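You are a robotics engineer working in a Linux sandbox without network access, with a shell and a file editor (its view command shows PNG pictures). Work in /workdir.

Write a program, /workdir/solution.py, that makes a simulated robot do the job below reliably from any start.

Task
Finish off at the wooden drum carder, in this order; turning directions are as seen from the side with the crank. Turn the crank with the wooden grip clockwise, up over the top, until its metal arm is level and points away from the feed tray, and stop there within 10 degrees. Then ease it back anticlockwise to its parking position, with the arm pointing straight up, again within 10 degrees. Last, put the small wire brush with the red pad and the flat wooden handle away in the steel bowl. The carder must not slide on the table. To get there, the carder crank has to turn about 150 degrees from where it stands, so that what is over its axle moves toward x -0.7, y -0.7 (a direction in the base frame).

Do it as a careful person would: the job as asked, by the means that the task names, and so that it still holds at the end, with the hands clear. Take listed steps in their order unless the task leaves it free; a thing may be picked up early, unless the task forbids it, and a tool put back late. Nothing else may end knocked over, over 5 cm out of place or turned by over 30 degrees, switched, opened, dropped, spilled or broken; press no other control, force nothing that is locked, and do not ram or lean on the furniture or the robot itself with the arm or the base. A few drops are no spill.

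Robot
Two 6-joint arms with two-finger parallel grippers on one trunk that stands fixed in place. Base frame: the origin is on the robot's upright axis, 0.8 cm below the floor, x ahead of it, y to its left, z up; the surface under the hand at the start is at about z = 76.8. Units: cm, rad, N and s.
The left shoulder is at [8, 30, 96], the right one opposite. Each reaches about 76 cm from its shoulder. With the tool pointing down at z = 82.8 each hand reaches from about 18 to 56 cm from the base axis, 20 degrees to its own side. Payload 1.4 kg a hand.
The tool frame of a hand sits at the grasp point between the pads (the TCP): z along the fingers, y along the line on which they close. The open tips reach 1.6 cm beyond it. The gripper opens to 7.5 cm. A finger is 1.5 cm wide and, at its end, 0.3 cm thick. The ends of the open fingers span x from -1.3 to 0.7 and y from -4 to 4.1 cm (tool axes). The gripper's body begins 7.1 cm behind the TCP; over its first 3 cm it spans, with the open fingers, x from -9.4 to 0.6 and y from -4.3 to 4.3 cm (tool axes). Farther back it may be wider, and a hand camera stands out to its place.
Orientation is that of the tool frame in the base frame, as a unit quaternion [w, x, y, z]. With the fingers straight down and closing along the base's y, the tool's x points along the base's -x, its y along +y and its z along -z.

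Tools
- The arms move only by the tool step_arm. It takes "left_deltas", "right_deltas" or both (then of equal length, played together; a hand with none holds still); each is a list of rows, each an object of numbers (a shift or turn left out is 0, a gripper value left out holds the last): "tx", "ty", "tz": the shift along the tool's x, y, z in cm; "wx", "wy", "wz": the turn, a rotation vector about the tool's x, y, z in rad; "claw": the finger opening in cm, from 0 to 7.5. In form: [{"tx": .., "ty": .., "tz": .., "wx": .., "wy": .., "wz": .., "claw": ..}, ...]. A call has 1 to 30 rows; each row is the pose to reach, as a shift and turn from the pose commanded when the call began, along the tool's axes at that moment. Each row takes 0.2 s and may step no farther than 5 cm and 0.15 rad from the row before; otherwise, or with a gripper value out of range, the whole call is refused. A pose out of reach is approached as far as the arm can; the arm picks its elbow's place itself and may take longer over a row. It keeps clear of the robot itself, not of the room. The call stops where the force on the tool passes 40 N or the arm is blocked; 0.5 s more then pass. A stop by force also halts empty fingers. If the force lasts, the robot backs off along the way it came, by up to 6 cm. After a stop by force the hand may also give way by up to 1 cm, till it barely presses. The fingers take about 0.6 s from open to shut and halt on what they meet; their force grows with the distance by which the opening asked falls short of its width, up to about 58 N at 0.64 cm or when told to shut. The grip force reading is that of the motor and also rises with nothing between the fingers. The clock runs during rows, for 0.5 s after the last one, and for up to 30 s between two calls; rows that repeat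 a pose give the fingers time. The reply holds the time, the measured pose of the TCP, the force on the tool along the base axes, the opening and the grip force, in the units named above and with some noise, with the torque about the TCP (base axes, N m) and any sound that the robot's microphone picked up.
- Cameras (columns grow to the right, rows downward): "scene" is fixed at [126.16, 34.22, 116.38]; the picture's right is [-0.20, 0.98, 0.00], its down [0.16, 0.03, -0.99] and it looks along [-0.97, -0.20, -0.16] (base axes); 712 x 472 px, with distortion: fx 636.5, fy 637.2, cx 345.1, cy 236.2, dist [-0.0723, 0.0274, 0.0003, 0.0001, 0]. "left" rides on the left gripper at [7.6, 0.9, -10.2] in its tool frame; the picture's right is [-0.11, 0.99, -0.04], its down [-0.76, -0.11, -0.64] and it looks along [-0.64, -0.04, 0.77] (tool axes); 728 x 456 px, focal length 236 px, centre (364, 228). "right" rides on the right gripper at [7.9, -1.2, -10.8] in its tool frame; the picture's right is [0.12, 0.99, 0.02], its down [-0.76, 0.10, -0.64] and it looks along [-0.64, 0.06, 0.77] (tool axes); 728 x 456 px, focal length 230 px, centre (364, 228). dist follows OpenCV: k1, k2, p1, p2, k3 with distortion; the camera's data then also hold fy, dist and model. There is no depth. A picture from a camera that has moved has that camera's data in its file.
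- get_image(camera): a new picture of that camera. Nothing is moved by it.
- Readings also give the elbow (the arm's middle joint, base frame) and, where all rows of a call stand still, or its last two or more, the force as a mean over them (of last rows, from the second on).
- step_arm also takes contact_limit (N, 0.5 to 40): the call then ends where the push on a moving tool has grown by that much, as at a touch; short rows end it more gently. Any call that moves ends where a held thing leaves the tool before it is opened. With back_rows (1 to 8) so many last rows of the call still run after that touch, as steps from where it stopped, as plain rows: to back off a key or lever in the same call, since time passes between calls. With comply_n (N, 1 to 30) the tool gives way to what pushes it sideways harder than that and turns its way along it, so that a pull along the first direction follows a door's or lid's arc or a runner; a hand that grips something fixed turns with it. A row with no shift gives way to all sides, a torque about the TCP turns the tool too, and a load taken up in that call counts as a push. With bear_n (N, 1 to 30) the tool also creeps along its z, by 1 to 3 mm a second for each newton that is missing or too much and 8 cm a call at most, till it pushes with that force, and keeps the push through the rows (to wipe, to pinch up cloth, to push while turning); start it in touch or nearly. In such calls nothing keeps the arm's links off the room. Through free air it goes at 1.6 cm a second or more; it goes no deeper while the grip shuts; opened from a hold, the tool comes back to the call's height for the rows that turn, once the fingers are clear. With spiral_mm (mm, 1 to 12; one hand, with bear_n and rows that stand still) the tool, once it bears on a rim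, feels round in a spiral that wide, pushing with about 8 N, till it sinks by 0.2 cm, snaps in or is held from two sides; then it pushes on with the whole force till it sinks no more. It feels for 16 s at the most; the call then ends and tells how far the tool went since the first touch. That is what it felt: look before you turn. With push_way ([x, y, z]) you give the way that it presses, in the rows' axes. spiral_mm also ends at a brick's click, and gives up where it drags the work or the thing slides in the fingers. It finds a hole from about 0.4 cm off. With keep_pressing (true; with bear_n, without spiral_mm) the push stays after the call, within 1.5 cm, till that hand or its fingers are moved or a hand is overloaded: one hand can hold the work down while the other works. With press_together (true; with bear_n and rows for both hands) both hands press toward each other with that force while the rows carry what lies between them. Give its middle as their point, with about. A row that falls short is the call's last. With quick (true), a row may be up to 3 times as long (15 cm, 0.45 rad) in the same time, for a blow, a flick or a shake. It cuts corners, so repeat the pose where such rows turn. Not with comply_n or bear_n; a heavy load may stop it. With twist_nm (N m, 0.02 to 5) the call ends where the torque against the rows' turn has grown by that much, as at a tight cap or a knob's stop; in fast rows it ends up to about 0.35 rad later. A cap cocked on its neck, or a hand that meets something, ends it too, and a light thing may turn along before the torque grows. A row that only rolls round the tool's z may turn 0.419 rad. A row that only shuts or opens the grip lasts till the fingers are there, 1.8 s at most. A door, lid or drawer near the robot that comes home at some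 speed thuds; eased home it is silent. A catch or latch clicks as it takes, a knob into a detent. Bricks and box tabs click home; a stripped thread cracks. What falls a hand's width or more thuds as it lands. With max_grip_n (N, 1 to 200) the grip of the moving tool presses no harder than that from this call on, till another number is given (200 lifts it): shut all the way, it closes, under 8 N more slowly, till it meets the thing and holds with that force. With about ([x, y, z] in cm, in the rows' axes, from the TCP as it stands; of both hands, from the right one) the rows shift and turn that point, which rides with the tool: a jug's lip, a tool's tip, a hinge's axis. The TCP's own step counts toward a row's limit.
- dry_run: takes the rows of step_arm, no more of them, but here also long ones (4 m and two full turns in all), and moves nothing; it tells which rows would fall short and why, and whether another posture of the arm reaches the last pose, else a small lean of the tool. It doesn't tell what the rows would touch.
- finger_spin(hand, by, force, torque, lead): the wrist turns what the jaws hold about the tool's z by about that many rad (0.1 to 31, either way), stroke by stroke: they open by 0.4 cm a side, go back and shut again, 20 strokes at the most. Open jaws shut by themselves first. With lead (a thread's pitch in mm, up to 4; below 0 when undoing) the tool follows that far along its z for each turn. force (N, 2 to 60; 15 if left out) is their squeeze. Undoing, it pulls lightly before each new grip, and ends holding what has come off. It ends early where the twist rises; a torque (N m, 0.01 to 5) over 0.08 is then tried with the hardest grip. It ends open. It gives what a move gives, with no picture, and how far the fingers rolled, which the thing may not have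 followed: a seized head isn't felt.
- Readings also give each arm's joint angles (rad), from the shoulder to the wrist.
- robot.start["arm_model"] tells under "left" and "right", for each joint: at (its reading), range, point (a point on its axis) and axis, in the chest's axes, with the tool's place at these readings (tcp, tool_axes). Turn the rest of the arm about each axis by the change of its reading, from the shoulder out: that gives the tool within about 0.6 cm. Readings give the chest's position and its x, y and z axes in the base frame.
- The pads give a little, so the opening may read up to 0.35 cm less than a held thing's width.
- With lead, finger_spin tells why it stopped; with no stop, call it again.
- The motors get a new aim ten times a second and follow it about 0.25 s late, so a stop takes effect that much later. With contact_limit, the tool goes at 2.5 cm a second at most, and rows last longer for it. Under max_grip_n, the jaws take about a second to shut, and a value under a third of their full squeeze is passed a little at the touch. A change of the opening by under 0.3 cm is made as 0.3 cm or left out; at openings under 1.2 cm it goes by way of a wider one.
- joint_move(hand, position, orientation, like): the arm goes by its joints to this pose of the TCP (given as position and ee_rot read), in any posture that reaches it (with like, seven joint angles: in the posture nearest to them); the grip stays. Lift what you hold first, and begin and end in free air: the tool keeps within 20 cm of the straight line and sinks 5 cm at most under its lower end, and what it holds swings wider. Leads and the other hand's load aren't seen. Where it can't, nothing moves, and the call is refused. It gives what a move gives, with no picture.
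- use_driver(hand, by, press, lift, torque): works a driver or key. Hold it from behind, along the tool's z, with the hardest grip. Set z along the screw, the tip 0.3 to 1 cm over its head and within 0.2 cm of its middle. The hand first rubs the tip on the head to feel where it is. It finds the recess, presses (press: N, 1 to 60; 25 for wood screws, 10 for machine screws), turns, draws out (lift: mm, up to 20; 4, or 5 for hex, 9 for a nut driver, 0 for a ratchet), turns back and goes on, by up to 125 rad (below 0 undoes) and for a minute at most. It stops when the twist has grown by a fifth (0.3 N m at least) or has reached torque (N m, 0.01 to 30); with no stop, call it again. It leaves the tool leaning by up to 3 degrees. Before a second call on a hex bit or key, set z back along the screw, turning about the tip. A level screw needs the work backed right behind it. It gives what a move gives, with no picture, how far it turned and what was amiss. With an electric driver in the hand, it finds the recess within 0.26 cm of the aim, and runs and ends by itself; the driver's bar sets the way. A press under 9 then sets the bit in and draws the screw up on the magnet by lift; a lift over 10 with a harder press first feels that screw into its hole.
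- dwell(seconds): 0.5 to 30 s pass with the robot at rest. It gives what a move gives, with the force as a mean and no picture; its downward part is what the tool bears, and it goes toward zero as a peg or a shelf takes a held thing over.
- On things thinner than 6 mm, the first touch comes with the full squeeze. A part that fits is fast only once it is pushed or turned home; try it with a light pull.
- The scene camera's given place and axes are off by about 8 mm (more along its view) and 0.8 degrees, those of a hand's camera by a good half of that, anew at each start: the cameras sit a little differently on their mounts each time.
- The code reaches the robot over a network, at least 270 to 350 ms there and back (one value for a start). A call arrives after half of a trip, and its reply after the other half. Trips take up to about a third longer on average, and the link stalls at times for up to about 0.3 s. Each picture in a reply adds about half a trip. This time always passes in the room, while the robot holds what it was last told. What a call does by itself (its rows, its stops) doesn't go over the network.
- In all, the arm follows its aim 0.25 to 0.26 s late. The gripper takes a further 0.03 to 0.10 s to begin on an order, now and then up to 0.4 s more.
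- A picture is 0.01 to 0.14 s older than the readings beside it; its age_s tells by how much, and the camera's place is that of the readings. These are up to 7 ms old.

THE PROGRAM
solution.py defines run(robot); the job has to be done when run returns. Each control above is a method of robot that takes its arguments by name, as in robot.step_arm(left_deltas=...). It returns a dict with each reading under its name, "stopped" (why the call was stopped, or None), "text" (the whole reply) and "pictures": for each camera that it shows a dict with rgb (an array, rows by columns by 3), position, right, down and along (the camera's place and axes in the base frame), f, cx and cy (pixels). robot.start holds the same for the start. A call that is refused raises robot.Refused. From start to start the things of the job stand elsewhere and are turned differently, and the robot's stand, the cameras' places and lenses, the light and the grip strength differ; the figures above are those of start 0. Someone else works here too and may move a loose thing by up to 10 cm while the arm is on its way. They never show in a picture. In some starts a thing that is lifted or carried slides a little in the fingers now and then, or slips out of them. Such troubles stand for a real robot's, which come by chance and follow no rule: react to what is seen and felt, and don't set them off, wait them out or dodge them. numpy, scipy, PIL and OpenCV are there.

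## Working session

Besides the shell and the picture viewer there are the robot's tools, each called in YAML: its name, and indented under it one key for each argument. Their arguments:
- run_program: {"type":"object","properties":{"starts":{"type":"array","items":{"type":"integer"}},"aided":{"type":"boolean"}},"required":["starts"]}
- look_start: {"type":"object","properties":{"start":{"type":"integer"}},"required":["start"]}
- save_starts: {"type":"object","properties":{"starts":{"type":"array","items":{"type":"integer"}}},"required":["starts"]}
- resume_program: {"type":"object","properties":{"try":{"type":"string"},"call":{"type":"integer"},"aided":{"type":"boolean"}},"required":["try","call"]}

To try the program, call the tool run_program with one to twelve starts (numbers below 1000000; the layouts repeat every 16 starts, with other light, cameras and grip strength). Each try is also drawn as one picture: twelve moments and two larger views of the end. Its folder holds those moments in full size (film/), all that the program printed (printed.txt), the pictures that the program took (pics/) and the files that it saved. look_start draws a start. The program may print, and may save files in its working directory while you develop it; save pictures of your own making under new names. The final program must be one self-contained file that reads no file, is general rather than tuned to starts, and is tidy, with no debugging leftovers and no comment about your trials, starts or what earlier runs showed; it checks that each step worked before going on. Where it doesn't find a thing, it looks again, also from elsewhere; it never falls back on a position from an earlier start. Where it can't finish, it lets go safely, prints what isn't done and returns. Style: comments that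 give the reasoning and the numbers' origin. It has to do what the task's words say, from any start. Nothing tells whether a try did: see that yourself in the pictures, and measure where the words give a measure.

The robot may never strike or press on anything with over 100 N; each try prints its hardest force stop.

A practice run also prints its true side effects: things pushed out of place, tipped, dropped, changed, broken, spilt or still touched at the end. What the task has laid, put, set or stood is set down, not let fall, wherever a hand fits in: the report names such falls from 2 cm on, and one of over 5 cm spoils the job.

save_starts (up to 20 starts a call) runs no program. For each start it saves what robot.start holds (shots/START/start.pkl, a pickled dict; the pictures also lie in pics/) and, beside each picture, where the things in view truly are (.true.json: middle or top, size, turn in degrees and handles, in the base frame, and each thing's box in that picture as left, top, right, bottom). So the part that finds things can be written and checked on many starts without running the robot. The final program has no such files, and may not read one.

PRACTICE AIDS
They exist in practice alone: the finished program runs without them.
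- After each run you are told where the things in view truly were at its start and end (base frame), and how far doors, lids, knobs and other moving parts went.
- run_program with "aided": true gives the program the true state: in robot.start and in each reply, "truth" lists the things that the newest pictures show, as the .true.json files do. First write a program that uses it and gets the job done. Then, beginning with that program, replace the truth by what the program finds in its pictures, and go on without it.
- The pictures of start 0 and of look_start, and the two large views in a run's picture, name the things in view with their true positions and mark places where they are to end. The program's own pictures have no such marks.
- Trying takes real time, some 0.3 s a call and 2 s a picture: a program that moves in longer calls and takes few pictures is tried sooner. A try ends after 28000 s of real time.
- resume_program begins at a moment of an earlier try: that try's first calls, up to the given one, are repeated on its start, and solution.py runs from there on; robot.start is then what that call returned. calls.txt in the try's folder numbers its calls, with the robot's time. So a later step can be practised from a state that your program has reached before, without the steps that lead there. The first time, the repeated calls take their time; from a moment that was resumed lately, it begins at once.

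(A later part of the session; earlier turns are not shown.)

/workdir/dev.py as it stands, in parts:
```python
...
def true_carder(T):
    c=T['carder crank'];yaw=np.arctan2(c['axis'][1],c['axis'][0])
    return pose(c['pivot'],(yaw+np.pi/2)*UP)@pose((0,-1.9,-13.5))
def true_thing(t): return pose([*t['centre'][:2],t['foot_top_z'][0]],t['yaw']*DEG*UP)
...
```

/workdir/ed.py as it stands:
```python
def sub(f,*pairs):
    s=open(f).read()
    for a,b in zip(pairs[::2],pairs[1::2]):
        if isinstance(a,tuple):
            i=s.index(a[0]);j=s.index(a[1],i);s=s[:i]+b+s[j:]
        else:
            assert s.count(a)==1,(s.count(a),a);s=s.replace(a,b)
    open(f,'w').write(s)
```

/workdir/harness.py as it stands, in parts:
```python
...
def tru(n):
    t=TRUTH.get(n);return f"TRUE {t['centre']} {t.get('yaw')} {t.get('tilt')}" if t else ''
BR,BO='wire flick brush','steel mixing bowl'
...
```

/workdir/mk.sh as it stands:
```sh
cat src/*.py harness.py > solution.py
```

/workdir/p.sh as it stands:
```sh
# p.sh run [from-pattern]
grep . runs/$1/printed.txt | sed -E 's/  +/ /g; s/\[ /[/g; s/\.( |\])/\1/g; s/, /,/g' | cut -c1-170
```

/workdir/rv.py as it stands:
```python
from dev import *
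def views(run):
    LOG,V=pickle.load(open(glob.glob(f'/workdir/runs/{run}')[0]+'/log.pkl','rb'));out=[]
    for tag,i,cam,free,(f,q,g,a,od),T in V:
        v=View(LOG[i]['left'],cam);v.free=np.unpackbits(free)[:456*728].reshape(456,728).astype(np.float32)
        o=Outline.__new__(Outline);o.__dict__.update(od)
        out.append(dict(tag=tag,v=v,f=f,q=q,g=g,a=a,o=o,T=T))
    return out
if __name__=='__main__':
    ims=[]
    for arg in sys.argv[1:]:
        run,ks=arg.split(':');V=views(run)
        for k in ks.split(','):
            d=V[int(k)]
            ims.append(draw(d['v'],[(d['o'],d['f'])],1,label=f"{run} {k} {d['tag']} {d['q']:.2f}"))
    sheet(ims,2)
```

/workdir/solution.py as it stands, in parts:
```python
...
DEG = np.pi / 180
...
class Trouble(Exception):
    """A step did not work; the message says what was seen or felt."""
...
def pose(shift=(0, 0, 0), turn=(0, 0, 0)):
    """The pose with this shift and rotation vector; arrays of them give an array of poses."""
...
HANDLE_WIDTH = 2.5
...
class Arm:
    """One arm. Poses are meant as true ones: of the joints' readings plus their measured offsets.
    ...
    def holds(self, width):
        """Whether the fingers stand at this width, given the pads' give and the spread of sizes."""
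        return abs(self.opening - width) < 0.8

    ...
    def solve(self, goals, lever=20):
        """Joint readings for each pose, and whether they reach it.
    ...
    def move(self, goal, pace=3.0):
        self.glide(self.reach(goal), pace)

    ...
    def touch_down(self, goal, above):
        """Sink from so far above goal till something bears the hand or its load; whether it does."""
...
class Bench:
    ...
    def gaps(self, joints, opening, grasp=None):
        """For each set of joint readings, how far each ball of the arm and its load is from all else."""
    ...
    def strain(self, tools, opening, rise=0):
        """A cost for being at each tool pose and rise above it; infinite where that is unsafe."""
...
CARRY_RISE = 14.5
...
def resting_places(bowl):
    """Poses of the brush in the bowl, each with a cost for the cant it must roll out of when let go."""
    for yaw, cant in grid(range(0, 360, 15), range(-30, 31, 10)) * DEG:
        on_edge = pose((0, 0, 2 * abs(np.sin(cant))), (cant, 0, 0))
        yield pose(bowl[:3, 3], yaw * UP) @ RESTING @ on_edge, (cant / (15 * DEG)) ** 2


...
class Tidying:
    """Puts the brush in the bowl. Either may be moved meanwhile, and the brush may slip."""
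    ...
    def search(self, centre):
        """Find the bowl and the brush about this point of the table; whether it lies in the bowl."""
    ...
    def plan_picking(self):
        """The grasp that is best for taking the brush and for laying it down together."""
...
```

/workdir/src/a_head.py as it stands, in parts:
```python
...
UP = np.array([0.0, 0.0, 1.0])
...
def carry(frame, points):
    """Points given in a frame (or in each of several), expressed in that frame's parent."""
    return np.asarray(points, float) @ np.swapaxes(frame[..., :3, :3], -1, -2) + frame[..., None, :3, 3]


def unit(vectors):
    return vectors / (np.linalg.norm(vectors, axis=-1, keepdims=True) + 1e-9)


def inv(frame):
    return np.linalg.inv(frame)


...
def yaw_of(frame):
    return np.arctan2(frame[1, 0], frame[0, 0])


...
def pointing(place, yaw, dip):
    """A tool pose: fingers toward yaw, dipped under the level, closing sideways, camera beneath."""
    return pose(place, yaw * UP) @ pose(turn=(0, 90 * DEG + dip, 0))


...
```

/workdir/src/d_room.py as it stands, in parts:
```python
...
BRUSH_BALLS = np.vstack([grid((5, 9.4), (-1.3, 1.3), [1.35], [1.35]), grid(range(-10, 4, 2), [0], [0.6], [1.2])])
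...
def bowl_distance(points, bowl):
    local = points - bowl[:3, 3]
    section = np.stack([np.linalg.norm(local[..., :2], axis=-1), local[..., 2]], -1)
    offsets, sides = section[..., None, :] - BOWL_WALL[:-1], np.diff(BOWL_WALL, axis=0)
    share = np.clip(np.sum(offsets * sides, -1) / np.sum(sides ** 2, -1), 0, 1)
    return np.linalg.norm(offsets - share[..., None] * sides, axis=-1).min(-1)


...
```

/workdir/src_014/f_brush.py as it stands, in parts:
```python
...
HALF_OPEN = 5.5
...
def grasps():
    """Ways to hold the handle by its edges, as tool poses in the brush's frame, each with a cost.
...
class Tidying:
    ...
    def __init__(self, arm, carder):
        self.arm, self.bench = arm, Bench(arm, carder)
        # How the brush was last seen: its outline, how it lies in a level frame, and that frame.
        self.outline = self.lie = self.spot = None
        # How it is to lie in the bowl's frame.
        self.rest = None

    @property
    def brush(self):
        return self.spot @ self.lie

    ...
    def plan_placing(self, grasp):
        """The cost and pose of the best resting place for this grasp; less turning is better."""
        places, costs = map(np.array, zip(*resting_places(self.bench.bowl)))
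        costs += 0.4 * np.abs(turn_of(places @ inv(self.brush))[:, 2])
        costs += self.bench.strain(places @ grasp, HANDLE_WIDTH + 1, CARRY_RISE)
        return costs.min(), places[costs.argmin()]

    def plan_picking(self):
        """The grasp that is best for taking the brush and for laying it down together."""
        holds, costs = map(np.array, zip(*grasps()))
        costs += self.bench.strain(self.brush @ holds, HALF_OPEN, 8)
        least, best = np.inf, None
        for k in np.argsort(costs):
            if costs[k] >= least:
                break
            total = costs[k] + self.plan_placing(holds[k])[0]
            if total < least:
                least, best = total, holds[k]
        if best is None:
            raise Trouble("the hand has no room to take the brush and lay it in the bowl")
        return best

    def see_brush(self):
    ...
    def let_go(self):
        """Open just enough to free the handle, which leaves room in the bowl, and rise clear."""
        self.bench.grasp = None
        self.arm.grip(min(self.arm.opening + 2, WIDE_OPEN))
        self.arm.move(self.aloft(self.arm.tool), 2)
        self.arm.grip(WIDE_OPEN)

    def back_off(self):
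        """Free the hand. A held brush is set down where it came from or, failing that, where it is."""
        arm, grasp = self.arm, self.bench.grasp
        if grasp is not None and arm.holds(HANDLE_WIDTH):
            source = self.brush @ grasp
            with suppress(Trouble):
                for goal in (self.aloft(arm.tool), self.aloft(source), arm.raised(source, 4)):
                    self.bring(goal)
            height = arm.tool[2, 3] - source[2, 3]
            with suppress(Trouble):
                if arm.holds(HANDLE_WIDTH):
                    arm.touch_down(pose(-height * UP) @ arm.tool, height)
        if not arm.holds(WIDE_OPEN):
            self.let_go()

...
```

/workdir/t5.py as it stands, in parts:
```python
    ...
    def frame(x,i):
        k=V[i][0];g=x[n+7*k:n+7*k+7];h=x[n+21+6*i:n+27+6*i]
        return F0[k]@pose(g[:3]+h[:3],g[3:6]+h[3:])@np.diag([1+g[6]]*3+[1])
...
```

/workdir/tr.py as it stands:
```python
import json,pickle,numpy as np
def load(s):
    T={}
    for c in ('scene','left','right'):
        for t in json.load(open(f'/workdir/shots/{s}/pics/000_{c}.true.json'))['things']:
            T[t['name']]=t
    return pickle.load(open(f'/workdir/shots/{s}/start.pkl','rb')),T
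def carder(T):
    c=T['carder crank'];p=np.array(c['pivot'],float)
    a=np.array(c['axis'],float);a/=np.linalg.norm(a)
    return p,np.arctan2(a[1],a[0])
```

View /workdir/v/a.png

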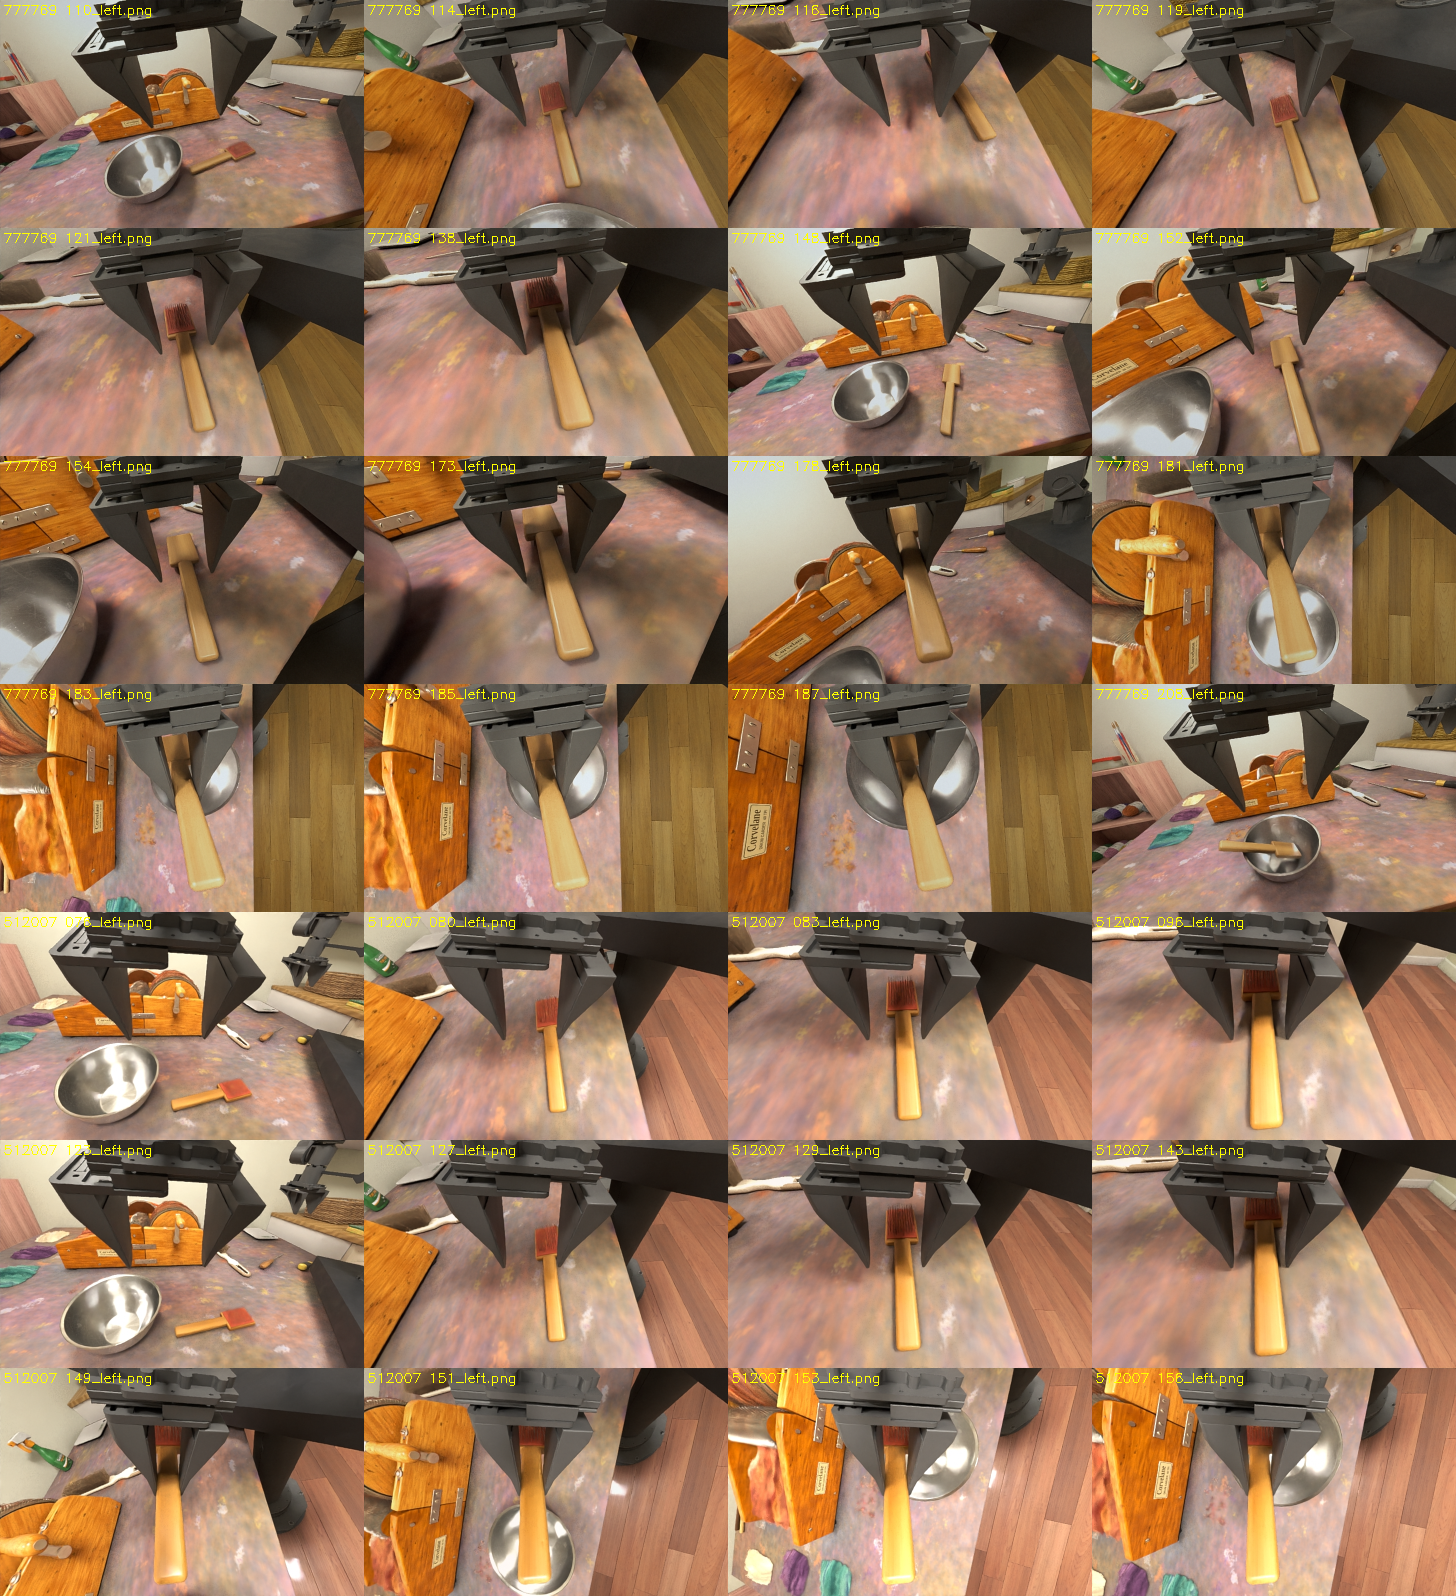

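```bash
cd /workdir && sh mk.sh && cat t9.py
```

```text
# offline planner check on all layouts
from dev import *
from multiprocessing import Pool
class R:
    def __init__(s,st): s.start=st
def job(s):
    st,T=load(s);arm=Arm(R(st),'left');td=Tidying(arm,true_carder(T));rng=np.random.default_rng(s);out=[]
    for k in range(7):
        arm.offsets=rng.normal(size=6)*np.array([0,.3,.3,3,1.5,2])*DEG*(k>0)
        d=unit(rng.normal(size=3)*(1,1,0))*rng.uniform(6,10)
        td.bench.bowl=pose(true_thing(T['steel mixing bowl'])[:3,3]+d*(k in(5,6)));td.spot=pose(d*(k in(2,3,4)))@true_thing(T['wire flick brush']);td.lie=np.eye(4)
        if (bowl_distance(carry(td.spot,BRUSH_BALLS[:,:3]),td.bench.bowl)-BRUSH_BALLS[:,3]).min()<0: out.append('overlap');continue
        try:
            g=td.plan_picking();c,p=td.plan_placing(g);e=Rotation.from_matrix(g[:3,:3]).as_euler('ZYX',degrees=True);f=Rotation.from_matrix(p[:3,:3]).as_euler('ZYX',degrees=True)
            out.append(f"x{g[0,3]:.0f} y{e[0]%360:.0f} l{e[1]:.0f} c{e[2]%360-180:.0f} {td.bench.strain((td.brush@g)[None],HALF_OPEN,8)[0]:.1f}>{f[0]:.0f},{f[2]:.0f} {c:.1f}")
        except Trouble: out.append(f'NONE{d.round()}')
    return out
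with Pool(2) as p:
    for s,o in enumerate(p.map(job,range(16))): print(s,' | '.join(o))
```

run_program:
  starts: [512007,777769]
  aided: true

```text
start 512007: the program ran to its end; ended at 188 s after 105 calls; force stops 0; side effects: none; picture: runs/018_start512007/film.png
truly, at the start (base frame, cm): carder crank middle [65.7, -13.6, 90.5], turned to -100.0 degrees (shut 0.0, open 360.0); wire flick brush middle [41.3, 0.5, 77.0], turned -131.0 degrees; steel mixing bowl middle [60.5, 13.7, 80.4], turned -130.0 degrees; white packing brush middle [50.8, -39.0, 78.4], turned -39.0 degrees; carding drum middle [73.0, -25.8, 89.2], turned to -100.0 degrees (shut 0.0, open 360.0); wooden crank grip middle [66.1, -6.0, 93.4], turned to -0.0 degrees (shut 0.0, open 360.0); flat screwdriver middle [12.8, -56.1, 77.1], turned -119.0 degrees
truly, at the end (base frame, cm): carder crank middle [64.0, -15.0, 91.8], turned to -39.1 degrees (shut 0.0, open 360.0); wire flick brush middle [62.9, 17.6, 83.4], turned -121.0 degrees; steel mixing bowl middle [60.5, 13.7, 80.4], turned -130.0 degrees; doffer pin middle [28.4, -49.1, 76.6], turned -111.0 degrees; flat screwdriver middle [12.8, -56.1, 77.1], turned -119.0 degrees; wooden crank grip middle [60.3, -10.7, 97.7], turned to -63.3 degrees (shut 0.0, open 360.0); white packing brush middle [50.8, -39.0, 78.4], turned -39.0 degrees
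truly, parts that move: carder crank turns from 0 (shut) to 360 (open) degrees: -100 at the start, -100.4 to 49.7 on the way, -39.1 at the end; carding drum turns from 0 (shut) to 360 (open) degrees: -100 at the start, -100.4 to 49.7 on the way, -39.1 at the end; wooden crank grip turns from 0 (shut) to 360 (open) degrees: -0 at the start, -150.5 to -0 on the way, -63.3 at the end; small carding roller turns from 0 (shut) to 360 (open) degrees: 26.8 at the start, -13.3 to 26.9 on the way, 10.5 at the end

start 777769: the program ran to its end; ended at 192 s after 110 calls; force stops 0; side effects: none; picture: runs/018_start777769/film.png
truly, at the start (base frame, cm): carder crank middle [63.9, -8.7, 91.5], turned to -100.0 degrees (shut 0.0, open 360.0); wire flick brush middle [39.4, -0.2, 78.0], turned -121.0 degrees; steel mixing bowl middle [54.8, 16.5, 81.4], turned -121.0 degrees; doffer pin middle [34.5, -45.0, 77.5], turned -32.0 degrees; white packing brush middle [52.0, -36.5, 79.5], turned -38.0 degrees; carding drum middle [73.0, -19.6, 90.2], turned to -100.0 degrees (shut 0.0, open 360.0); flat screwdriver middle [19.7, -57.2, 78.3], turned -17.0 degrees; wooden crank grip middle [63.0, -1.1, 94.4], turned to -0.0 degrees (shut 0.0, open 360.0)
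truly, at the end (base frame, cm): carder crank middle [62.3, -10.5, 92.8], turned to -38.4 degrees (shut 0.0, open 360.0); wire flick brush middle [57.1, 20.4, 84.5], turned -123.0 degrees; steel mixing bowl middle [54.7, 16.5, 81.4], turned -120.0 degrees; doffer pin middle [34.5, -45.0, 77.5], turned -32.0 degrees; flat screwdriver middle [19.7, -57.2, 78.3], turned -17.0 degrees; wooden crank grip middle [58.0, -6.8, 98.7], turned to -64.1 degrees (shut 0.0, open 360.0); white packing brush middle [52.0, -36.5, 79.5], turned -38.0 degrees
truly, parts that move: carder crank turns from 0 (shut) to 360 (open) degrees: -100 at the start, -100.7 to 50.1 on the way, -38.4 at the end; carding drum turns from 0 (shut) to 360 (open) degrees: -100 at the start, -100.7 to 50.1 on the way, -38.4 at the end; wooden crank grip turns from 0 (shut) to 360 (open) degrees: -0 at the start, -151 to -0 on the way, -64.1 at the end; small carding roller turns from 0 (shut) to 360 (open) degrees: 26.8 at the start, -13.5 to 27 on the way, 10.3 at the end
```

```bash
cd /workdir && cp solution_016.py solution.py && python3 su.py 018; sh p.sh 018_start512007 | grep -E 'bowl search|plan_|aim|touch|see_brush s2' ; cat > t21.py <<'E'
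from rv import *
import re
from multiprocessing import Pool
class R:
    def __init__(s,st): s.start=st
def job(r):
    s=int(r.split('start')[-1])%16;V=views(r);st,T=load(s);arm=Arm(R(st),'left')
    arm.offsets=np.array(re.search(r'offs \[(.*?)\]',open(f'runs/{r}/printed.txt').read())[1].split(),float)*DEG
    td=Tidying(arm,[d for d in V if d['tag']=='carder see'][0]['g'])
    td.bench.bowl=[d for d in V if d['tag']=='brush search'][0]['g'];td.spot=[d for d in V if d['tag']=='brush see_brush'][0]['g'];td.lie=np.eye(4)
    g=td.plan_picking();e=Rotation.from_matrix(g[:3,:3]).as_euler('ZYX',degrees=True)
    P,c=map(np.array,zip(*resting_places(td.bench.bowl)));o=[]
    for dx in(-2.5,-2,-1.5,-1,-.5,0,.5,1,1.5):
        k=td.bench.strain(P@pose((dx,0,0))@g,HANDLE_WIDTH+1,CARRY_RISE)+c;o.append(f'{np.isfinite(k).sum()}:{k.min():.1f}')
    return f'{r} L{s} x{g[0,3]:.1f} {e.round()} '+' '.join(o)
print('\n'.join(Pool(2).map(job,[x[5:] for x in sorted(glob.glob('runs/01[48]*'))])))
E
OMP_NUM_THREADS=1 python3 t21.py
```

```text
018_start512007 first_sight 88 | find_88 85 | see 85 75 72 65 65 57 63 | bowl search 88 79 | brush search 90 89 | brush 85 85 70 | bowl 72 48 73 74
   crank .55/.28(-.4) .67/.22(-1.8) .59/.29(-.8) .56/.26(+.3) .57/.25(+.1) .59/.33(+.0) .64/.31(+.0) piv 5 4 3 2 2 1 touch T0.83 T0.97  [ 0. 0.22 -0.26 -3.43 -0.75 -0.23]
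      c101 MOVED brush [62.9, 16.8, 83.9] [62.9, 17.6, 83.4]
018_start777769 first_sight 88 | find_88 85 | see 86 86 78 78 78 73 77 | bowl search 81 83 | brush search 89 88 | brush 89 80 71 | bowl 77 67 73 80
   crank .56/.28(-.2) .64/.26(-.3) .66/.36(-.4) .66/.31(+.0) .66/.31(+.2) .68/.25(+.0) .68/.25(+.1) piv -0 -1 4 3 3 4 touch T-0.59 T0.95  [-0. -0.19 -0.18 -1.4 0.61 -1.06]
      c106 MOVED brush [57.3, 19.5, 85.2] [57.1, 20.4, 84.5]
c62 #11 bowl search s26 q=0.75 vis=0.96 [63.1 13.2 79.5][23 -1 -1] TRUE [60.5,13.7,80.4] -130.0 0
c62 #12 bowl search s26 q=0.88 vis=0.94 [63.1 13.2 79.6][-152 1 1] TRUE [60.5,13.7,80.4] -130.0 0
c63 plan_picking [-2.8 -0.2 1.7][180 0 174]
c65 #15 brush see_brush s2 q=0.85 vis=0.76 [43.2 -0.8 76.5][-131 -1 0] TRUE [41.3,0.5,77.0] -131.0 0
c67 #17 brush see_brush s2 q=0.85 vis=1.00 [42.9 -0.7 76.3][-131 -1 0] TRUE [41.3,0.5,77.0] -131.0 0
c77 touch_down True [-0.01 -0.11 0.83] TRUE [41.3,0.5,77.0] -131.0 0 TRUE [60.5,13.7,80.4] -130.0 0
c78 #19 brush see_brush s2 q=0.67 vis=0.88 [42.9 -0.6 76.2][-131 -1 0] TRUE [41.3,0.5,77.0] -131.0 0
c81 aim [2.2 3.8 6.6][-120 30 10] grasp [-2.6 -0.2 1.7][180 0 174]
c85 aim [2.2 3.8 6.6][-120 30 10] grasp [-2.6 -0.2 1.7][180 0 174]
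c100 touch_down True [0.24 -0.11 0.97] TRUE [62.9,16.8,83.9] -120.0 32 TRUE [60.5,13.7,80.4] -130.0 0
c105 #29 bowl search s26 q=0.79 vis=1.00 [63.1 13.5 79.4][164 1 -0] TRUE [60.5,13.7,80.4] -130.0 0
c105 #30 bowl search s26 q=0.43 vis=0.39 [94.6 18.7 79.7][-137 -1 -1] TRUE [60.5,13.7,80.4] -130.0 0
014_start64 L0 x-0.4 [ -0.  -8. 180.] 49:2.1 54:1.2 63:0.9 65:1.0 66:1.0 67:0.5 68:0.1 70:0.0 70:0.3
014_start65 L1 x-2.6 [180.  -8. 180.] 0:inf 0:inf 0:inf 8:2.7 8:1.5 3:1.3 3:2.3 0:inf 0:inf
014_start66 L2 x-2.8 [180.   0. 180.] 0:inf 0:inf 0:inf 6:3.4 6:2.3 2:1.4 2:2.1 2:3.2 1:8.4
014_start67 L3 x-2.6 [180.  -8. 180.] 0:inf 0:inf 0:inf 17:2.1 17:1.1 6:1.1 6:2.2 0:inf 0:inf
014_start68 L4 x-2.8 [180.   0. 180.] 0:inf 0:inf 0:inf 12:2.9 12:1.9 6:1.1 6:1.4 6:1.7 2:2.5
014_start69 L5 x-2.6 [180.  -8. 180.] 0:inf 0:inf 0:inf 10:2.1 10:1.1 3:1.1 3:2.2 0:inf 0:inf
014_start70 L6 x-2.6 [180.  -8. 180.] 0:inf 0:inf 0:inf 8:2.1 8:1.2 2:1.1 3:2.2 0:inf 0:inf
014_start71 L7 x-2.8 [-180.    0.  168.] 0:inf 0:inf 0:inf 2:6.1 3:3.2 3:2.2 1:3.1 0:inf 0:inf
014_start72 L8 x-2.8 [180.   0. 174.] 0:inf 0:inf 0:inf 8:3.3 8:2.2 8:1.3 5:1.2 2:1.8 1:2.8
014_start73 L9 x-2.6 [180.  -8. 180.] 0:inf 0:inf 0:inf 8:2.1 8:1.2 2:1.1 2:2.2 0:inf 0:inf
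014_start74 L10 x-2.6 [180.  -8. 180.] 0:inf 0:inf 0:inf 10:2.1 11:1.1 4:1.1 4:2.2 0:inf 0:inf
014_start75 L11 x-2.8 [180.   0. 180.] 0:inf 0:inf 0:inf 23:2.3 23:1.3 15:0.6 15:0.2 15:0.7 5:1.6
018_start512007 L7 x-2.8 [180.   0. 174.] 0:inf 0:inf 0:inf 3:6.4 2:3.9 2:4.1 1:6.8 0:inf 0:inf
018_start777769 L9 x-2.6 [180.  -8. 180.] 0:inf 0:inf 0:inf 11:2.1 11:1.1 2:1.1 2:2.2 0:inf 0:inf
```

```bash
cd /workdir && cat > t22.py <<'E'
from dev import *
from multiprocessing import Pool
class R:
    def __init__(s,st): s.start=st
def job(s):
    st,T=load(s);arm=Arm(R(st),'left');rng=np.random.default_rng(s);out=[]
    for k in range(16):
        arm.offsets=rng.normal(size=6)*np.array([0,.3,.3,3,1.5,2])*DEG
        W=pose(rng.uniform(-3,3,3)*(1,1,.5));td=Tidying(arm,W@true_carder(T))
        d=unit(rng.normal(size=3)*(1,1,0))*rng.uniform(5,10)*(k%2)
        td.bench.bowl=W@pose(true_thing(T['steel mixing bowl'])[:3,3]);td.spot=W@pose(d)@true_thing(T['wire flick brush'])@pose(turn=UP*rng.normal()*.4*(k%2));td.lie=np.eye(4)
        B=carry(td.spot,BRUSH_BALLS[:,:3]);gb=(bowl_distance(B,td.bench.bowl)-BRUSH_BALLS[:,3]).min()
        if gb<0: out.append('-');continue
        try:
            g=td.plan_picking();c,p=td.plan_placing(g)
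            out.append(f"{td.bench.strain((td.brush@g)[None],HALF_OPEN,8)[0]:.0f}/{c:.0f}")
        except Trouble: out.append(f'NONE{td.spot[:2,3].round()}{yaw_of(td.spot)/DEG:.0f} gb{gb:.0f}')
    return out
with Pool(2) as p:
    for s,o in enumerate(p.map(job,range(16))): print(s,' '.join(o))
E
time OMP_NUM_THREADS=1 python3 t22.py
```

```text
0 0/1 - 0/1 0/1 1/1 NONE[52.  9.]-173 gb7 0/0 0/1 0/1 - 0/1 3/2 0/2 0/1 0/1 0/1
1 0/2 0/1 0/2 1/2 0/1 1/1 0/1 0/1 0/1 0/1 0/1 3/2 0/1 NONE[38.  0.]-175 gb2 0/2 0/1
2 2/1 3/1 2/2 0/1 0/1 NONE[52.  7.]-99 gb2 2/2 0/2 0/3 0/3 2/3 0/2 2/3 2/2 2/2 0/2
3 0/1 0/1 0/1 2/1 0/1 0/1 0/1 0/1 0/1 3/3 0/1 1/1 0/1 0/1 0/1 0/1
4 1/1 6/1 0/1 0/1 0/1 0/1 1/1 0/1 0/1 0/1 1/1 2/2 1/1 1/1 0/1 2/2
5 0/1 0/1 0/1 2/1 0/1 0/1 0/1 0/1 0/1 2/1 0/1 1/1 0/2 0/1 0/1 0/1
6 0/2 0/1 0/2 3/3 0/1 0/1 0/2 0/1 0/1 - 0/1 0/1 0/1 2/2 0/2 0/1
7 0/2 - 1/1 0/3 1/1 4/3 0/4 3/2 1/3 NONE[49.  3.]-153 gb1 2/1 NONE[48. -7.]-171 gb8 2/2 0/1 1/3 0/1
8 0/2 NONE[ 43. -18.]-131 gb2 0/2 1/1 0/2 1/1 2/1 1/1 1/2 2/3 0/2 2/3 1/2 - 2/1 0/1
9 0/1 1/1 0/1 0/2 0/1 - 0/2 0/1 0/1 2/1 0/1 2/1 0/1 1/1 0/1 0/1
10 0/1 1/1 0/1 5/4 0/1 0/1 0/1 1/2 0/1 0/1 0/1 0/1 0/1 0/1 0/1 0/1
11 0/1 0/0 0/1 NONE[45. 18.]-156 gb1 0/1 NONE[49.  9.]-154 gb8 0/1 0/1 0/1 - 0/1 NONE[43. 15.]-159 gb2 0/1 0/1 0/1 -
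12 0/1 0/1 0/1 2/1 0/1 0/2 0/1 0/1 0/1 0/1 0/1 1/1 0/1 5/3 0/1 0/1
13 0/1 - 0/1 1/1 0/1 0/0 0/1 0/1 0/1 1/1 0/1 0/1 0/1 1/0 0/1 2/1
14 0/2 NONE[42.  1.]174 gb5 1/1 1/1 1/1 0/1 0/1 0/1 0/1 0/1 1/1 1/1 0/1 1/2 1/1 1/2
15 1/1 - 0/1 0/1 0/1 0/1 2/2 4/2 1/1 0/1 0/1 0/1 0/1 0/2 0/2 0/1
real	1m13.483s
user	2m14.665s
sys	0m0.361s
```

```bash
cd /workdir && cat > t23.py <<'E'
from dev import *
import re
for d in sorted(glob.glob('runs/0*')):
    try: L=[re.sub(r'  +',' ',l.strip()) for l in open(d+'/printed.txt') if l.strip()]
    except: continue
    s=int(d.split('start')[-1].split('_')[0])%16;T=load(s)[1];prev=None;slip=False
    for l in L:
        if 'grip 0' in l and prev is not None: slip=True
        m=re.search(r'brush (see_brush|search|survey).*TRUE \[(.*?)\] (\S+) (\S+)',l)
        if not m: continue
        c=np.array(m[2].split(','),float);y=float(m[3])
        if prev is not None and np.linalg.norm(c-prev[0])>2.5 and float(m[4])<10:
            b=pose(c-1.35*UP,y*DEG*UP);B=carry(b,BRUSH_BALLS[:,:3])
            gb=(bowl_distance(B,true_thing(T['steel mixing bowl']))-BRUSH_BALLS[:,3]).min()
            print(d[5:],'slip' if slip else 'move',(c-prev[0])[:2],y-prev[1],f'gb {gb:.1f} carder',carry(inv(true_carder(T)),[c])[0,:2].round())
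        prev=c,y;slip=False
E
python3 t23.py
```

```text
007_start12 move [-5.5  4.2] 2.0 gb 9.4 carder [-10.  34.]
008_start15 move [-4.7 -6.2] 0.0 gb 11.9 carder [-16.  26.]
009_start26 move [-2.7  6.2] -2.0 gb 3.6 carder [-5. 32.]
010_start34 move [-7.2 -3. ] 0.0 gb 12.2 carder [-15.  30.]
010_start39 slip [ 2.1 -2. ] -4.0 gb 4.5 carder [-7. 25.]
010_start47 slip [ 4.2 -1. ] 8.0 gb 3.1 carder [-6. 23.]
010_start47 move [ 2.3 -1.2] -11.0 gb 2.6 carder [-6. 20.]
011_start50 move [ 6.  -1.9] 0.0 gb 1.4 carder [-5. 22.]
012_start41 slip [  2.  -11.6] 168.0 gb 12.6 carder [-15.  17.]
012_start43 slip [3.5 6.1] 47.0 gb 3.7 carder [-1. 26.]
013_start33 move [-0.1  5. ] -1.0 gb 2.6 carder [-4. 31.]
014_start65 move [ 5.7 -6.8] -1.0 gb 6.2 carder [-7. 18.]
014_start66 move [-4.4  4.5] -3.0 gb 8.0 carder [-8. 34.]
014_start67 move [-0.1  9.2] 0.0 gb 1.6 carder [ 0. 33.]
014_start68 slip [5.8 0. ] 22.0 gb 2.2 carder [-3. 22.]
014_start72 move [-5.1 -2.2] 0.0 gb 9.4 carder [-14.  28.]
014_start74 move [-6.   0.4] -2.0 gb 8.5 carder [-11.  31.]
014_start75 move [4.7 2.8] 0.0 gb 0.5 carder [-3. 24.]
015_start79 move [-7.  -5.2] 0.0 gb 13.1 carder [-17.  28.]
```

```bash
cd /workdir && cat > t24.py <<'E'
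from dev import *
from multiprocessing import Pool
class R:
    def __init__(s,st): s.start=st
def cases(s,n=40):
    st,T=load(s);arm=Arm(R(st),'left');rng=np.random.default_rng(s)
    for k in range(n):
        arm.offsets=rng.normal(size=6)*np.array([0,.3,.3,3,1.5,2])*DEG
        W=pose(rng.uniform(-2.5,2.5,3)*(1,1,.5));td=Tidying(arm,W@true_carder(T));slip=k%2
        d=unit(rng.normal(size=3)*(1,1,0))*rng.uniform(5,10)
        if slip: d=d*(k%4==1)+(rng.normal(size=3)*3+(3,0,0))*(1,1,0)
        td.bench.bowl=W@pose(true_thing(T['steel mixing bowl'])[:3,3]);td.spot=W@pose(d)@true_thing(T['wire flick brush'])@pose(turn=UP*(rng.normal()*.45+.25)*slip);td.lie=np.eye(4)
        B=carry(td.spot,BRUSH_BALLS[:,:3]);gb=(bowl_distance(B,td.bench.bowl)-BRUSH_BALLS[:,3]).min()
        if gb>0: yield slip,td,gb
def job(s):
    out=[];n=[0,0]
    for slip,td,gb in cases(s):
        n[slip]+=1
        try: td.plan_picking()
        except Trouble:
            H,c=map(np.array,zip(*grasps()));k=td.bench.strain(td.brush@H,HALF_OPEN,8);l=inv(td.bench.carder)@td.spot
            out.append(f'{"S" if slip else "M"}{l[:2,3].round()}{yaw_of(l)/DEG:.0f} gb{gb:.0f} n{np.isfinite(k).sum()}')
    return n,out
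if __name__=='__main__':
  with Pool(2) as p:
    for s,(n,o) in enumerate(p.map(job,range(16))): print(s,n,' | '.join(o))
E
time OMP_NUM_THREADS=1 python3 t24.py
```

```text
0 [17, 17] M[ 0. 22.]165 gb2 n9 | M[-2. 20.]165 gb4 n14 | M[-2. 29.]165 gb1 n30 | M[ 1. 24.]165 gb0 n10
1 [18, 17] 
2 [18, 19] 
3 [18, 17] S[ 2. 31.]-138 gb4 n0
4 [16, 19] S[-1. 18.]-142 gb1 n0
5 [14, 19] S[-15.  36.]178 gb14 n2
6 [18, 18] 
7 [17, 18] S[ 3. 16.]172 gb3 n0
8 [17, 20] S[-5. 14.]177 gb8 n0 | S[-3. 16.]-135 gb3 n0 | S[-4. 16.]-171 gb4 n0
9 [18, 19] S[ 0. 24.]147 gb1 n5
10 [17, 16] 
11 [17, 18] 
12 [19, 20] S[ 6. 34.]-149 gb3 n0
13 [18, 19] S[ 1. 12.]-156 gb2 n0
14 [18, 20] S[-6. 14.]144 gb14 n3
15 [17, 19] 
real	2m45.003s
user	4m53.569s
sys	0m0.799s
```

```bash
cd /workdir && cat > t25.py <<'E'
from t24 import *
SE=((0,-2.5),(0,-4),(0,-6),(0,-8.5),(np.pi,1.5),(np.pi,-.5),(np.pi,-2.5),(np.pi,-5.5),(np.pi,-8.5))
K=list(itertools.product(SE,(-16,-8,0,10,20,35,50),range(-30,31,6)))
H=np.array([pose((a,0,.1),(c*DEG,0,0))@pointing((0,0,0),y,(90-l)*DEG)@pose((.3,0,-1.6)) for (y,a),l,c in K]);C=np.array([(c/8)**2+(l/30)**2 for _,l,c in K])
def job(s):
    out=[];T=load(s)[1]
    for slip,td,gb in cases(s):
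        try: td.plan_picking()
        except Trouble:
            home=td.bench.carder@inv(true_carder(T))@true_thing(T['wire flick brush'])
            k=td.bench.strain(td.brush@H,HALF_OPEN,8)+C;l=inv(td.bench.carder)@td.spot
            k2=k+td.bench.strain(home@H,HALF_OPEN,8)
            o=[]
            for se in SE:
                m=np.array([x[0]==se for x in K]);j=np.argmin(np.where(m,k2,np.inf))
                if m[j] and np.isfinite(k2[j]): o.append(f'{"R" if se[0] else "F"}{se[1]}:l{K[j][1]}c{K[j][2]}={k2[j]:.0f}')
            out.append(f'{s} {"S" if slip else "M"}{l[:2,3].round()}{yaw_of(l)/DEG:.0f} gb{gb:.0f} n{np.isfinite(k).sum()} '+' '.join(o))
    return out
with Pool(2) as p: print('\n'.join(sum(p.map(job,(0,3,4,5,7,8,9,12,13,14)),[])))
E
time OMP_NUM_THREADS=1 python3 t25.py
```

```text
0 M[ 0. 22.]165 gb2 n19 R1.5:l35c0=1 R-0.5:l35c0=1 R-2.5:l35c-6=3
0 M[-2. 20.]165 gb4 n33 R1.5:l10c0=0 R-0.5:l20c0=1 R-2.5:l35c0=1 R-5.5:l35c0=3
0 M[-2. 29.]165 gb1 n64 R1.5:l10c0=0 R-0.5:l20c0=0 R-2.5:l35c0=1 R-5.5:l35c0=4
0 M[ 1. 24.]165 gb0 n20 R1.5:l35c0=1 R-0.5:l35c0=2 R-2.5:l35c-6=4
3 S[ 2. 31.]-138 gb4 n0 
4 S[-1. 18.]-142 gb1 n0 
5 S[-15.  36.]178 gb14 n24 
7 S[ 3. 16.]172 gb3 n1 R1.5:l35c12=6
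8 S[-5. 14.]177 gb8 n0 
8 S[-3. 16.]-135 gb3 n0 
8 S[-4. 16.]-171 gb4 n1 
9 S[ 0. 24.]147 gb1 n14 R1.5:l20c-12=7 R-0.5:l35c-12=13 R-2.5:l35c-12=13
12 S[ 6. 34.]-149 gb3 n3 R1.5:l20c18=12
13 S[ 1. 12.]-156 gb2 n3 R1.5:l10c18=15
14 S[-6. 14.]144 gb14 n8 R1.5:l35c6=3 R-0.5:l35c6=5
real	1m47.084s
user	2m59.050s
sys	0m0.168s
```

```bash
cd /workdir && python3 - <<'E'
from ed import sub
sub('src/f_brush.py',
'''        # How it is to lie in the bowl's frame.
        self.rest = None
''','''        # The latest spot of this run from which the hand had room to get it into the bowl.
        self.roomy_spot = None
        # How it is to lie in the bowl's frame.
        self.rest = None
''',
'''        """The grasp that is best for taking the brush and for laying it down together."""
''','''        """The grasp that is best for taking the brush and for laying it in the bowl together.

        If it has come to lie where none does both, this is one for taking it back to a roomy spot.
        """
''',
'''        if best is None:
            raise Trouble("the hand has no room to take the brush and lay it in the bowl")
        return best
''','''        if best is not None:
            self.roomy_spot = self.spot
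            return best
        if self.roomy_spot is not None:
            costs += self.bench.strain(self.roomy_spot @ self.lie @ holds, HALF_OPEN, 8)
            if np.isfinite(costs.min()):
                return holds[costs.argmin()]
        raise Trouble("the hand has no room to take the brush and lay it down")
''',
'''        """Free the hand. A held brush is set down where it came from or, failing that, where it is."""''',
'''        """Free the hand. A held brush is set down at the roomy spot or, failing that, where it is."""''',
'''            source = self.brush @ grasp
''','''            source = self.roomy_spot @ self.lie @ grasp
''')
E
cat > shove.py <<'E'

# dev only: set the brush down close to the bowl once, to test taking it from there
_place=Tidying.place;ONCE=[]
def place(s):
    if ONCE: return _place(s)
    ONCE.append(1);arm,b=s.arm,s.bench
    rng=np.random.default_rng(int(abs(arm.offsets[3])*1e6));keep=s.roomy_spot;at=s.spot
    for i in range(40):
        d=unit(rng.normal(size=3)*(1,1,0)+(1,.5,0))*rng.uniform(5,11);s.spot=pose(d)@at@pose(turn=UP*rng.normal()*.3*(i>12));s.roomy_spot=None
        if (bowl_distance(carry(s.spot,BRUSH_BALLS[:,:3]),b.bowl)-BRUSH_BALLS[:,3]).min()<1.5: continue
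        if np.linalg.norm(carry(inv(b.bowl)@s.spot,BRUSH_BALLS[:,:3])[:,:2],axis=1).min()<7: continue
        j,ok=arm.solve(s.brush@b.grasp)
        if not ok[0] or b.gaps(j,4.5).min()<.8: continue
        try: s.plan_picking()
        except Trouble: break
    g=s.brush@b.grasp;s.roomy_spot=keep
    arm.move(pose(3*UP)@g,1.2);arm.touch_down(g,2.4);s.let_go()
    print('SHOVED',i,tru(BR));raise Trouble('test')
Tidying.place=place
_grasps=grasps
def grasps():
    for h,c in _grasps():
        yield h,(c if ONCE else (0 if h[0,0]>0 and h[0,2]>.5 and abs(h[1,2])<.01 and h[0,3]>-2.5 else 99))
_pp=Tidying.plan_placing
Tidying.plan_placing=lambda s,g:_pp(s,g) if ONCE else (0,None)
E
cat src/*.py harness.py shove.py > solution.py; python3 - <<'E'
from dev import *
print([(h[:3,3].round(1),h[:3,2].round(2)) for h,c in grasps() if h[0,0]>0 and abs(h[1,2])<.01])
E
```

```text
[(array([-0.7,  0. ,  1.7]), array([ 0.28, -0.  , -0.96])), (array([-0.4, -0. ,  1.7]), array([ 0.14, -0.  , -0.99])), (array([-0.2, -0. ,  1.7]), array([-0.,  0., -1.])), (array([ 0.1, -0. ,  1.6]), array([-0.17,  0.  , -0.98])), (array([ 0.3, -0. ,  1.5]), array([-0.34,  0.  , -0.94])), (array([ 0.7, -0. ,  1.2]), array([-0.57,  0.  , -0.82])), (array([-2.7,  0. ,  1.7]), array([ 0.28, -0.  , -0.96])), (array([-2.4, -0. ,  1.7]), array([ 0.14, -0.  , -0.99])), (array([-2.2, -0. ,  1.7]), array([-0.,  0., -1.])), (array([-1.9, -0. ,  1.6]), array([-0.17,  0.  , -0.98])), (array([-1.7, -0. ,  1.5]), array([-0.34,  0.  , -0.94])), (array([-1.3, -0. ,  1.2]), array([-0.57,  0.  , -0.82]))]
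```

run_program:
  starts: [80,96,87,89]
  aided: true

```text
start 80: the program ran to its end; ended at 115 s after 63 calls; force stops 0; side effects: none; picture: runs/019_start80/film.png
truly, at the start (base frame, cm): carder crank middle [66.7, -0.7, 91.6], turned to -100.0 degrees (shut 0.0, open 360.0); wire flick brush middle [42.2, 8.6, 78.1], turned -148.0 degrees; steel mixing bowl middle [58.2, 26.3, 81.5], turned -148.0 degrees; doffer pin middle [33.0, -39.5, 77.7], turned 10.0 degrees; white packing brush middle [55.0, -29.8, 79.6], turned -60.0 degrees; flat screwdriver middle [26.7, -55.5, 78.4], turned 4.0 degrees; wooden crank grip middle [66.0, 6.9, 94.5], turned to -0.0 degrees (shut 0.0, open 360.0); carding drum middle [75.6, -11.8, 90.3], turned to -100.0 degrees (shut 0.0, open 360.0)
truly, at the end (base frame, cm): carder crank middle [65.1, -2.4, 92.9], turned to -38.4 degrees (shut 0.0, open 360.0); wire flick brush middle [42.2, 8.6, 78.1], turned -148.0 degrees; steel mixing bowl middle [58.2, 26.3, 81.5], turned -148.0 degrees; doffer pin middle [33.0, -39.5, 77.7], turned 10.0 degrees; flat screwdriver middle [26.7, -55.5, 78.4], turned 4.0 degrees; wooden crank grip middle [60.9, 1.4, 98.8], turned to -65.2 degrees (shut 0.0, open 360.0); sponge middle [5.0, -76.0, 92.2]; white packing brush middle [55.0, -29.8, 79.6], turned -60.0 degrees; kitchen scale tare button middle [40.3, -76.8, 78.7], slid to -0.0 (shut 0.0, open 0.2)
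truly, parts that move: carder crank turns from 0 (shut) to 360 (open) degrees: -100 at the start, -100.1 to 50.4 on the way, -38.4 at the end; wooden crank grip turns from 0 (shut) to 360 (open) degrees: -0 at the start, -151.8 to -0 on the way, -65.2 at the end; carding drum turns from 0 (shut) to 360 (open) degrees: -100 at the start, -100.1 to 50.4 on the way, -38.4 at the end; small carding roller turns from 0 (shut) to 360 (open) degrees: 26.8 at the start, -13.5 to 26.8 on the way, 10.3 at the end; kitchen scale tare button slides from 0 (shut) to 2 (open) mm: -0 at the start, -0 to -0 on the way, -0 at the end

start 96: the program ran to its end; ended at 109 s after 61 calls; force stops 0; side effects: none; picture: runs/019_start96/film.png
truly, at the start (base frame, cm): carder crank middle [66.7, -0.7, 91.6], turned to -100.0 degrees (shut 0.0, open 360.0); wire flick brush middle [42.2, 8.6, 78.1], turned -148.0 degrees; steel mixing bowl middle [58.2, 26.3, 81.5], turned -148.0 degrees; doffer pin middle [33.0, -39.5, 77.7], turned 10.0 degrees; white packing brush middle [55.0, -29.8, 79.6], turned -60.0 degrees; flat screwdriver middle [26.7, -55.5, 78.4], turned 4.0 degrees; wooden crank grip middle [66.0, 6.9, 94.5], turned to -0.0 degrees (shut 0.0, open 360.0); carding drum middle [75.6, -11.8, 90.3], turned to -100.0 degrees (shut 0.0, open 360.0)
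truly, at the end (base frame, cm): carder crank middle [65.2, -2.4, 92.9], turned to -38.8 degrees (shut 0.0, open 360.0); wire flick brush middle [42.2, 8.6, 78.1], turned -148.0 degrees; steel mixing bowl middle [58.2, 26.3, 81.5], turned -148.0 degrees; doffer pin middle [33.0, -39.5, 77.7], turned 10.0 degrees; flat screwdriver middle [26.7, -55.5, 78.4], turned 4.0 degrees; wooden crank grip middle [60.9, 1.4, 98.8], turned to -64.3 degrees (shut 0.0, open 360.0); sponge middle [5.0, -76.0, 92.2]; white packing brush middle [55.0, -29.8, 79.6], turned -60.0 degrees
truly, parts that move: carder crank turns from 0 (shut) to 360 (open) degrees: -100 at the start, -100 to 49.2 on the way, -38.8 at the end; wooden crank grip turns from 0 (shut) to 360 (open) degrees: -0 at the start, -150.3 to -0 on the way, -64.3 at the end; carding drum turns from 0 (shut) to 360 (open) degrees: -100 at the start, -100 to 49.2 on the way, -38.8 at the end; small carding roller turns from 0 (shut) to 360 (open) degrees: 26.8 at the start, -13.2 to 26.8 on the way, 10.4 at the end; kitchen scale tare button slides from 0 (shut) to 2 (open) mm: -0 at the start, -0 to -0 on the way, -0 at the end

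start 87: the program ran to its end; ended at 107 s after 57 calls; force stops 0; side effects: none; picture: runs/019_start87/film.png
truly, at the start (base frame, cm): carder crank middle [65.7, -13.6, 90.5], turned to -100.0 degrees (shut 0.0, open 360.0); wire flick brush middle [41.3, 0.5, 77.0], turned -131.0 degrees; steel mixing bowl middle [60.5, 13.7, 80.4], turned -130.0 degrees; doffer pin middle [28.4, -49.1, 76.6], turned -111.0 degrees; white packing brush middle [50.8, -39.0, 78.4], turned -39.0 degrees; carding drum middle [73.0, -25.8, 89.2], turned to -100.0 degrees (shut 0.0, open 360.0); wooden crank grip middle [66.1, -6.0, 93.4], turned to -0.0 degrees (shut 0.0, open 360.0); idler pulley middle [74.4, -42.6, 89.2], turned to 95.9 degrees (shut 0.0, open 360.0)
truly, at the end (base frame, cm): carder crank middle [63.9, -15.0, 91.8], turned to -38.7 degrees (shut 0.0, open 360.0); wire flick brush middle [41.3, 0.5, 77.0], turned -131.0 degrees; steel mixing bowl middle [60.5, 13.7, 80.4], turned -130.0 degrees; doffer pin middle [28.4, -49.1, 76.6], turned -111.0 degrees; flat screwdriver middle [12.8, -56.1, 77.1], turned -119.0 degrees; wooden crank grip middle [60.2, -10.7, 97.7], turned to -63.1 degrees (shut 0.0, open 360.0); white packing brush middle [50.8, -39.0, 78.4], turned -39.0 degrees
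truly, parts that move: carder crank turns from 0 (shut) to 360 (open) degrees: -100 at the start, -100 to 49.6 on the way, -38.7 at the end; carding drum turns from 0 (shut) to 360 (open) degrees: -100 at the start, -100 to 49.6 on the way, -38.7 at the end; wooden crank grip turns from 0 (shut) to 360 (open) degrees: -0 at the start, -149.9 to -0 on the way, -63.1 at the end; idler pulley turns from 0 (shut) to 360 (open) degrees: 95.9 at the start, -47.6 to 95.9 on the way, 37.2 at the end; small carding roller turns from 0 (shut) to 360 (open) degrees: 26.8 at the start, -13.3 to 26.8 on the way, 10.4 at the end

start 89: the program ran to its end; ended at 110 s after 60 calls; force stops 0; side effects: none; picture: runs/019_start89/film.png
truly, at the start (base frame, cm): carder crank middle [63.9, -8.7, 91.5], turned to -100.0 degrees (shut 0.0, open 360.0); wire flick brush middle [39.4, -0.2, 78.0], turned -121.0 degrees; steel mixing bowl middle [54.8, 16.5, 81.4], turned -121.0 degrees; doffer pin middle [34.5, -45.0, 77.5], turned -32.0 degrees; white packing brush middle [52.0, -36.5, 79.5], turned -38.0 degrees; carding drum middle [73.0, -19.6, 90.2], turned to -100.0 degrees (shut 0.0, open 360.0); flat screwdriver middle [19.7, -57.2, 78.3], turned -17.0 degrees; wooden crank grip middle [63.0, -1.1, 94.4], turned to -0.0 degrees (shut 0.0, open 360.0)
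truly, at the end (base frame, cm): carder crank middle [62.3, -10.5, 92.8], turned to -37.9 degrees (shut 0.0, open 360.0); wire flick brush middle [39.4, -0.2, 78.0], turned -121.0 degrees; steel mixing bowl middle [54.8, 16.5, 81.4], turned -121.0 degrees; doffer pin middle [34.5, -45.0, 77.5], turned -32.0 degrees; flat screwdriver middle [19.7, -57.2, 78.3], turned -17.0 degrees; wooden crank grip middle [57.9, -6.9, 98.7], turned to -65.2 degrees (shut 0.0, open 360.0); white packing brush middle [52.0, -36.5, 79.5], turned -38.0 degrees
truly, parts that move: carder crank turns from 0 (shut) to 360 (open) degrees: -100 at the start, -100.8 to 49.9 on the way, -37.9 at the end; carding drum turns from 0 (shut) to 360 (open) degrees: -100 at the start, -100.8 to 49.9 on the way, -37.9 at the end; wooden crank grip turns from 0 (shut) to 360 (open) degrees: -0 at the start, -150.8 to -0 on the way, -65.2 at the end; small carding roller turns from 0 (shut) to 360 (open) degrees: 26.8 at the start, -13.4 to 27 on the way, 10.2 at the end
```

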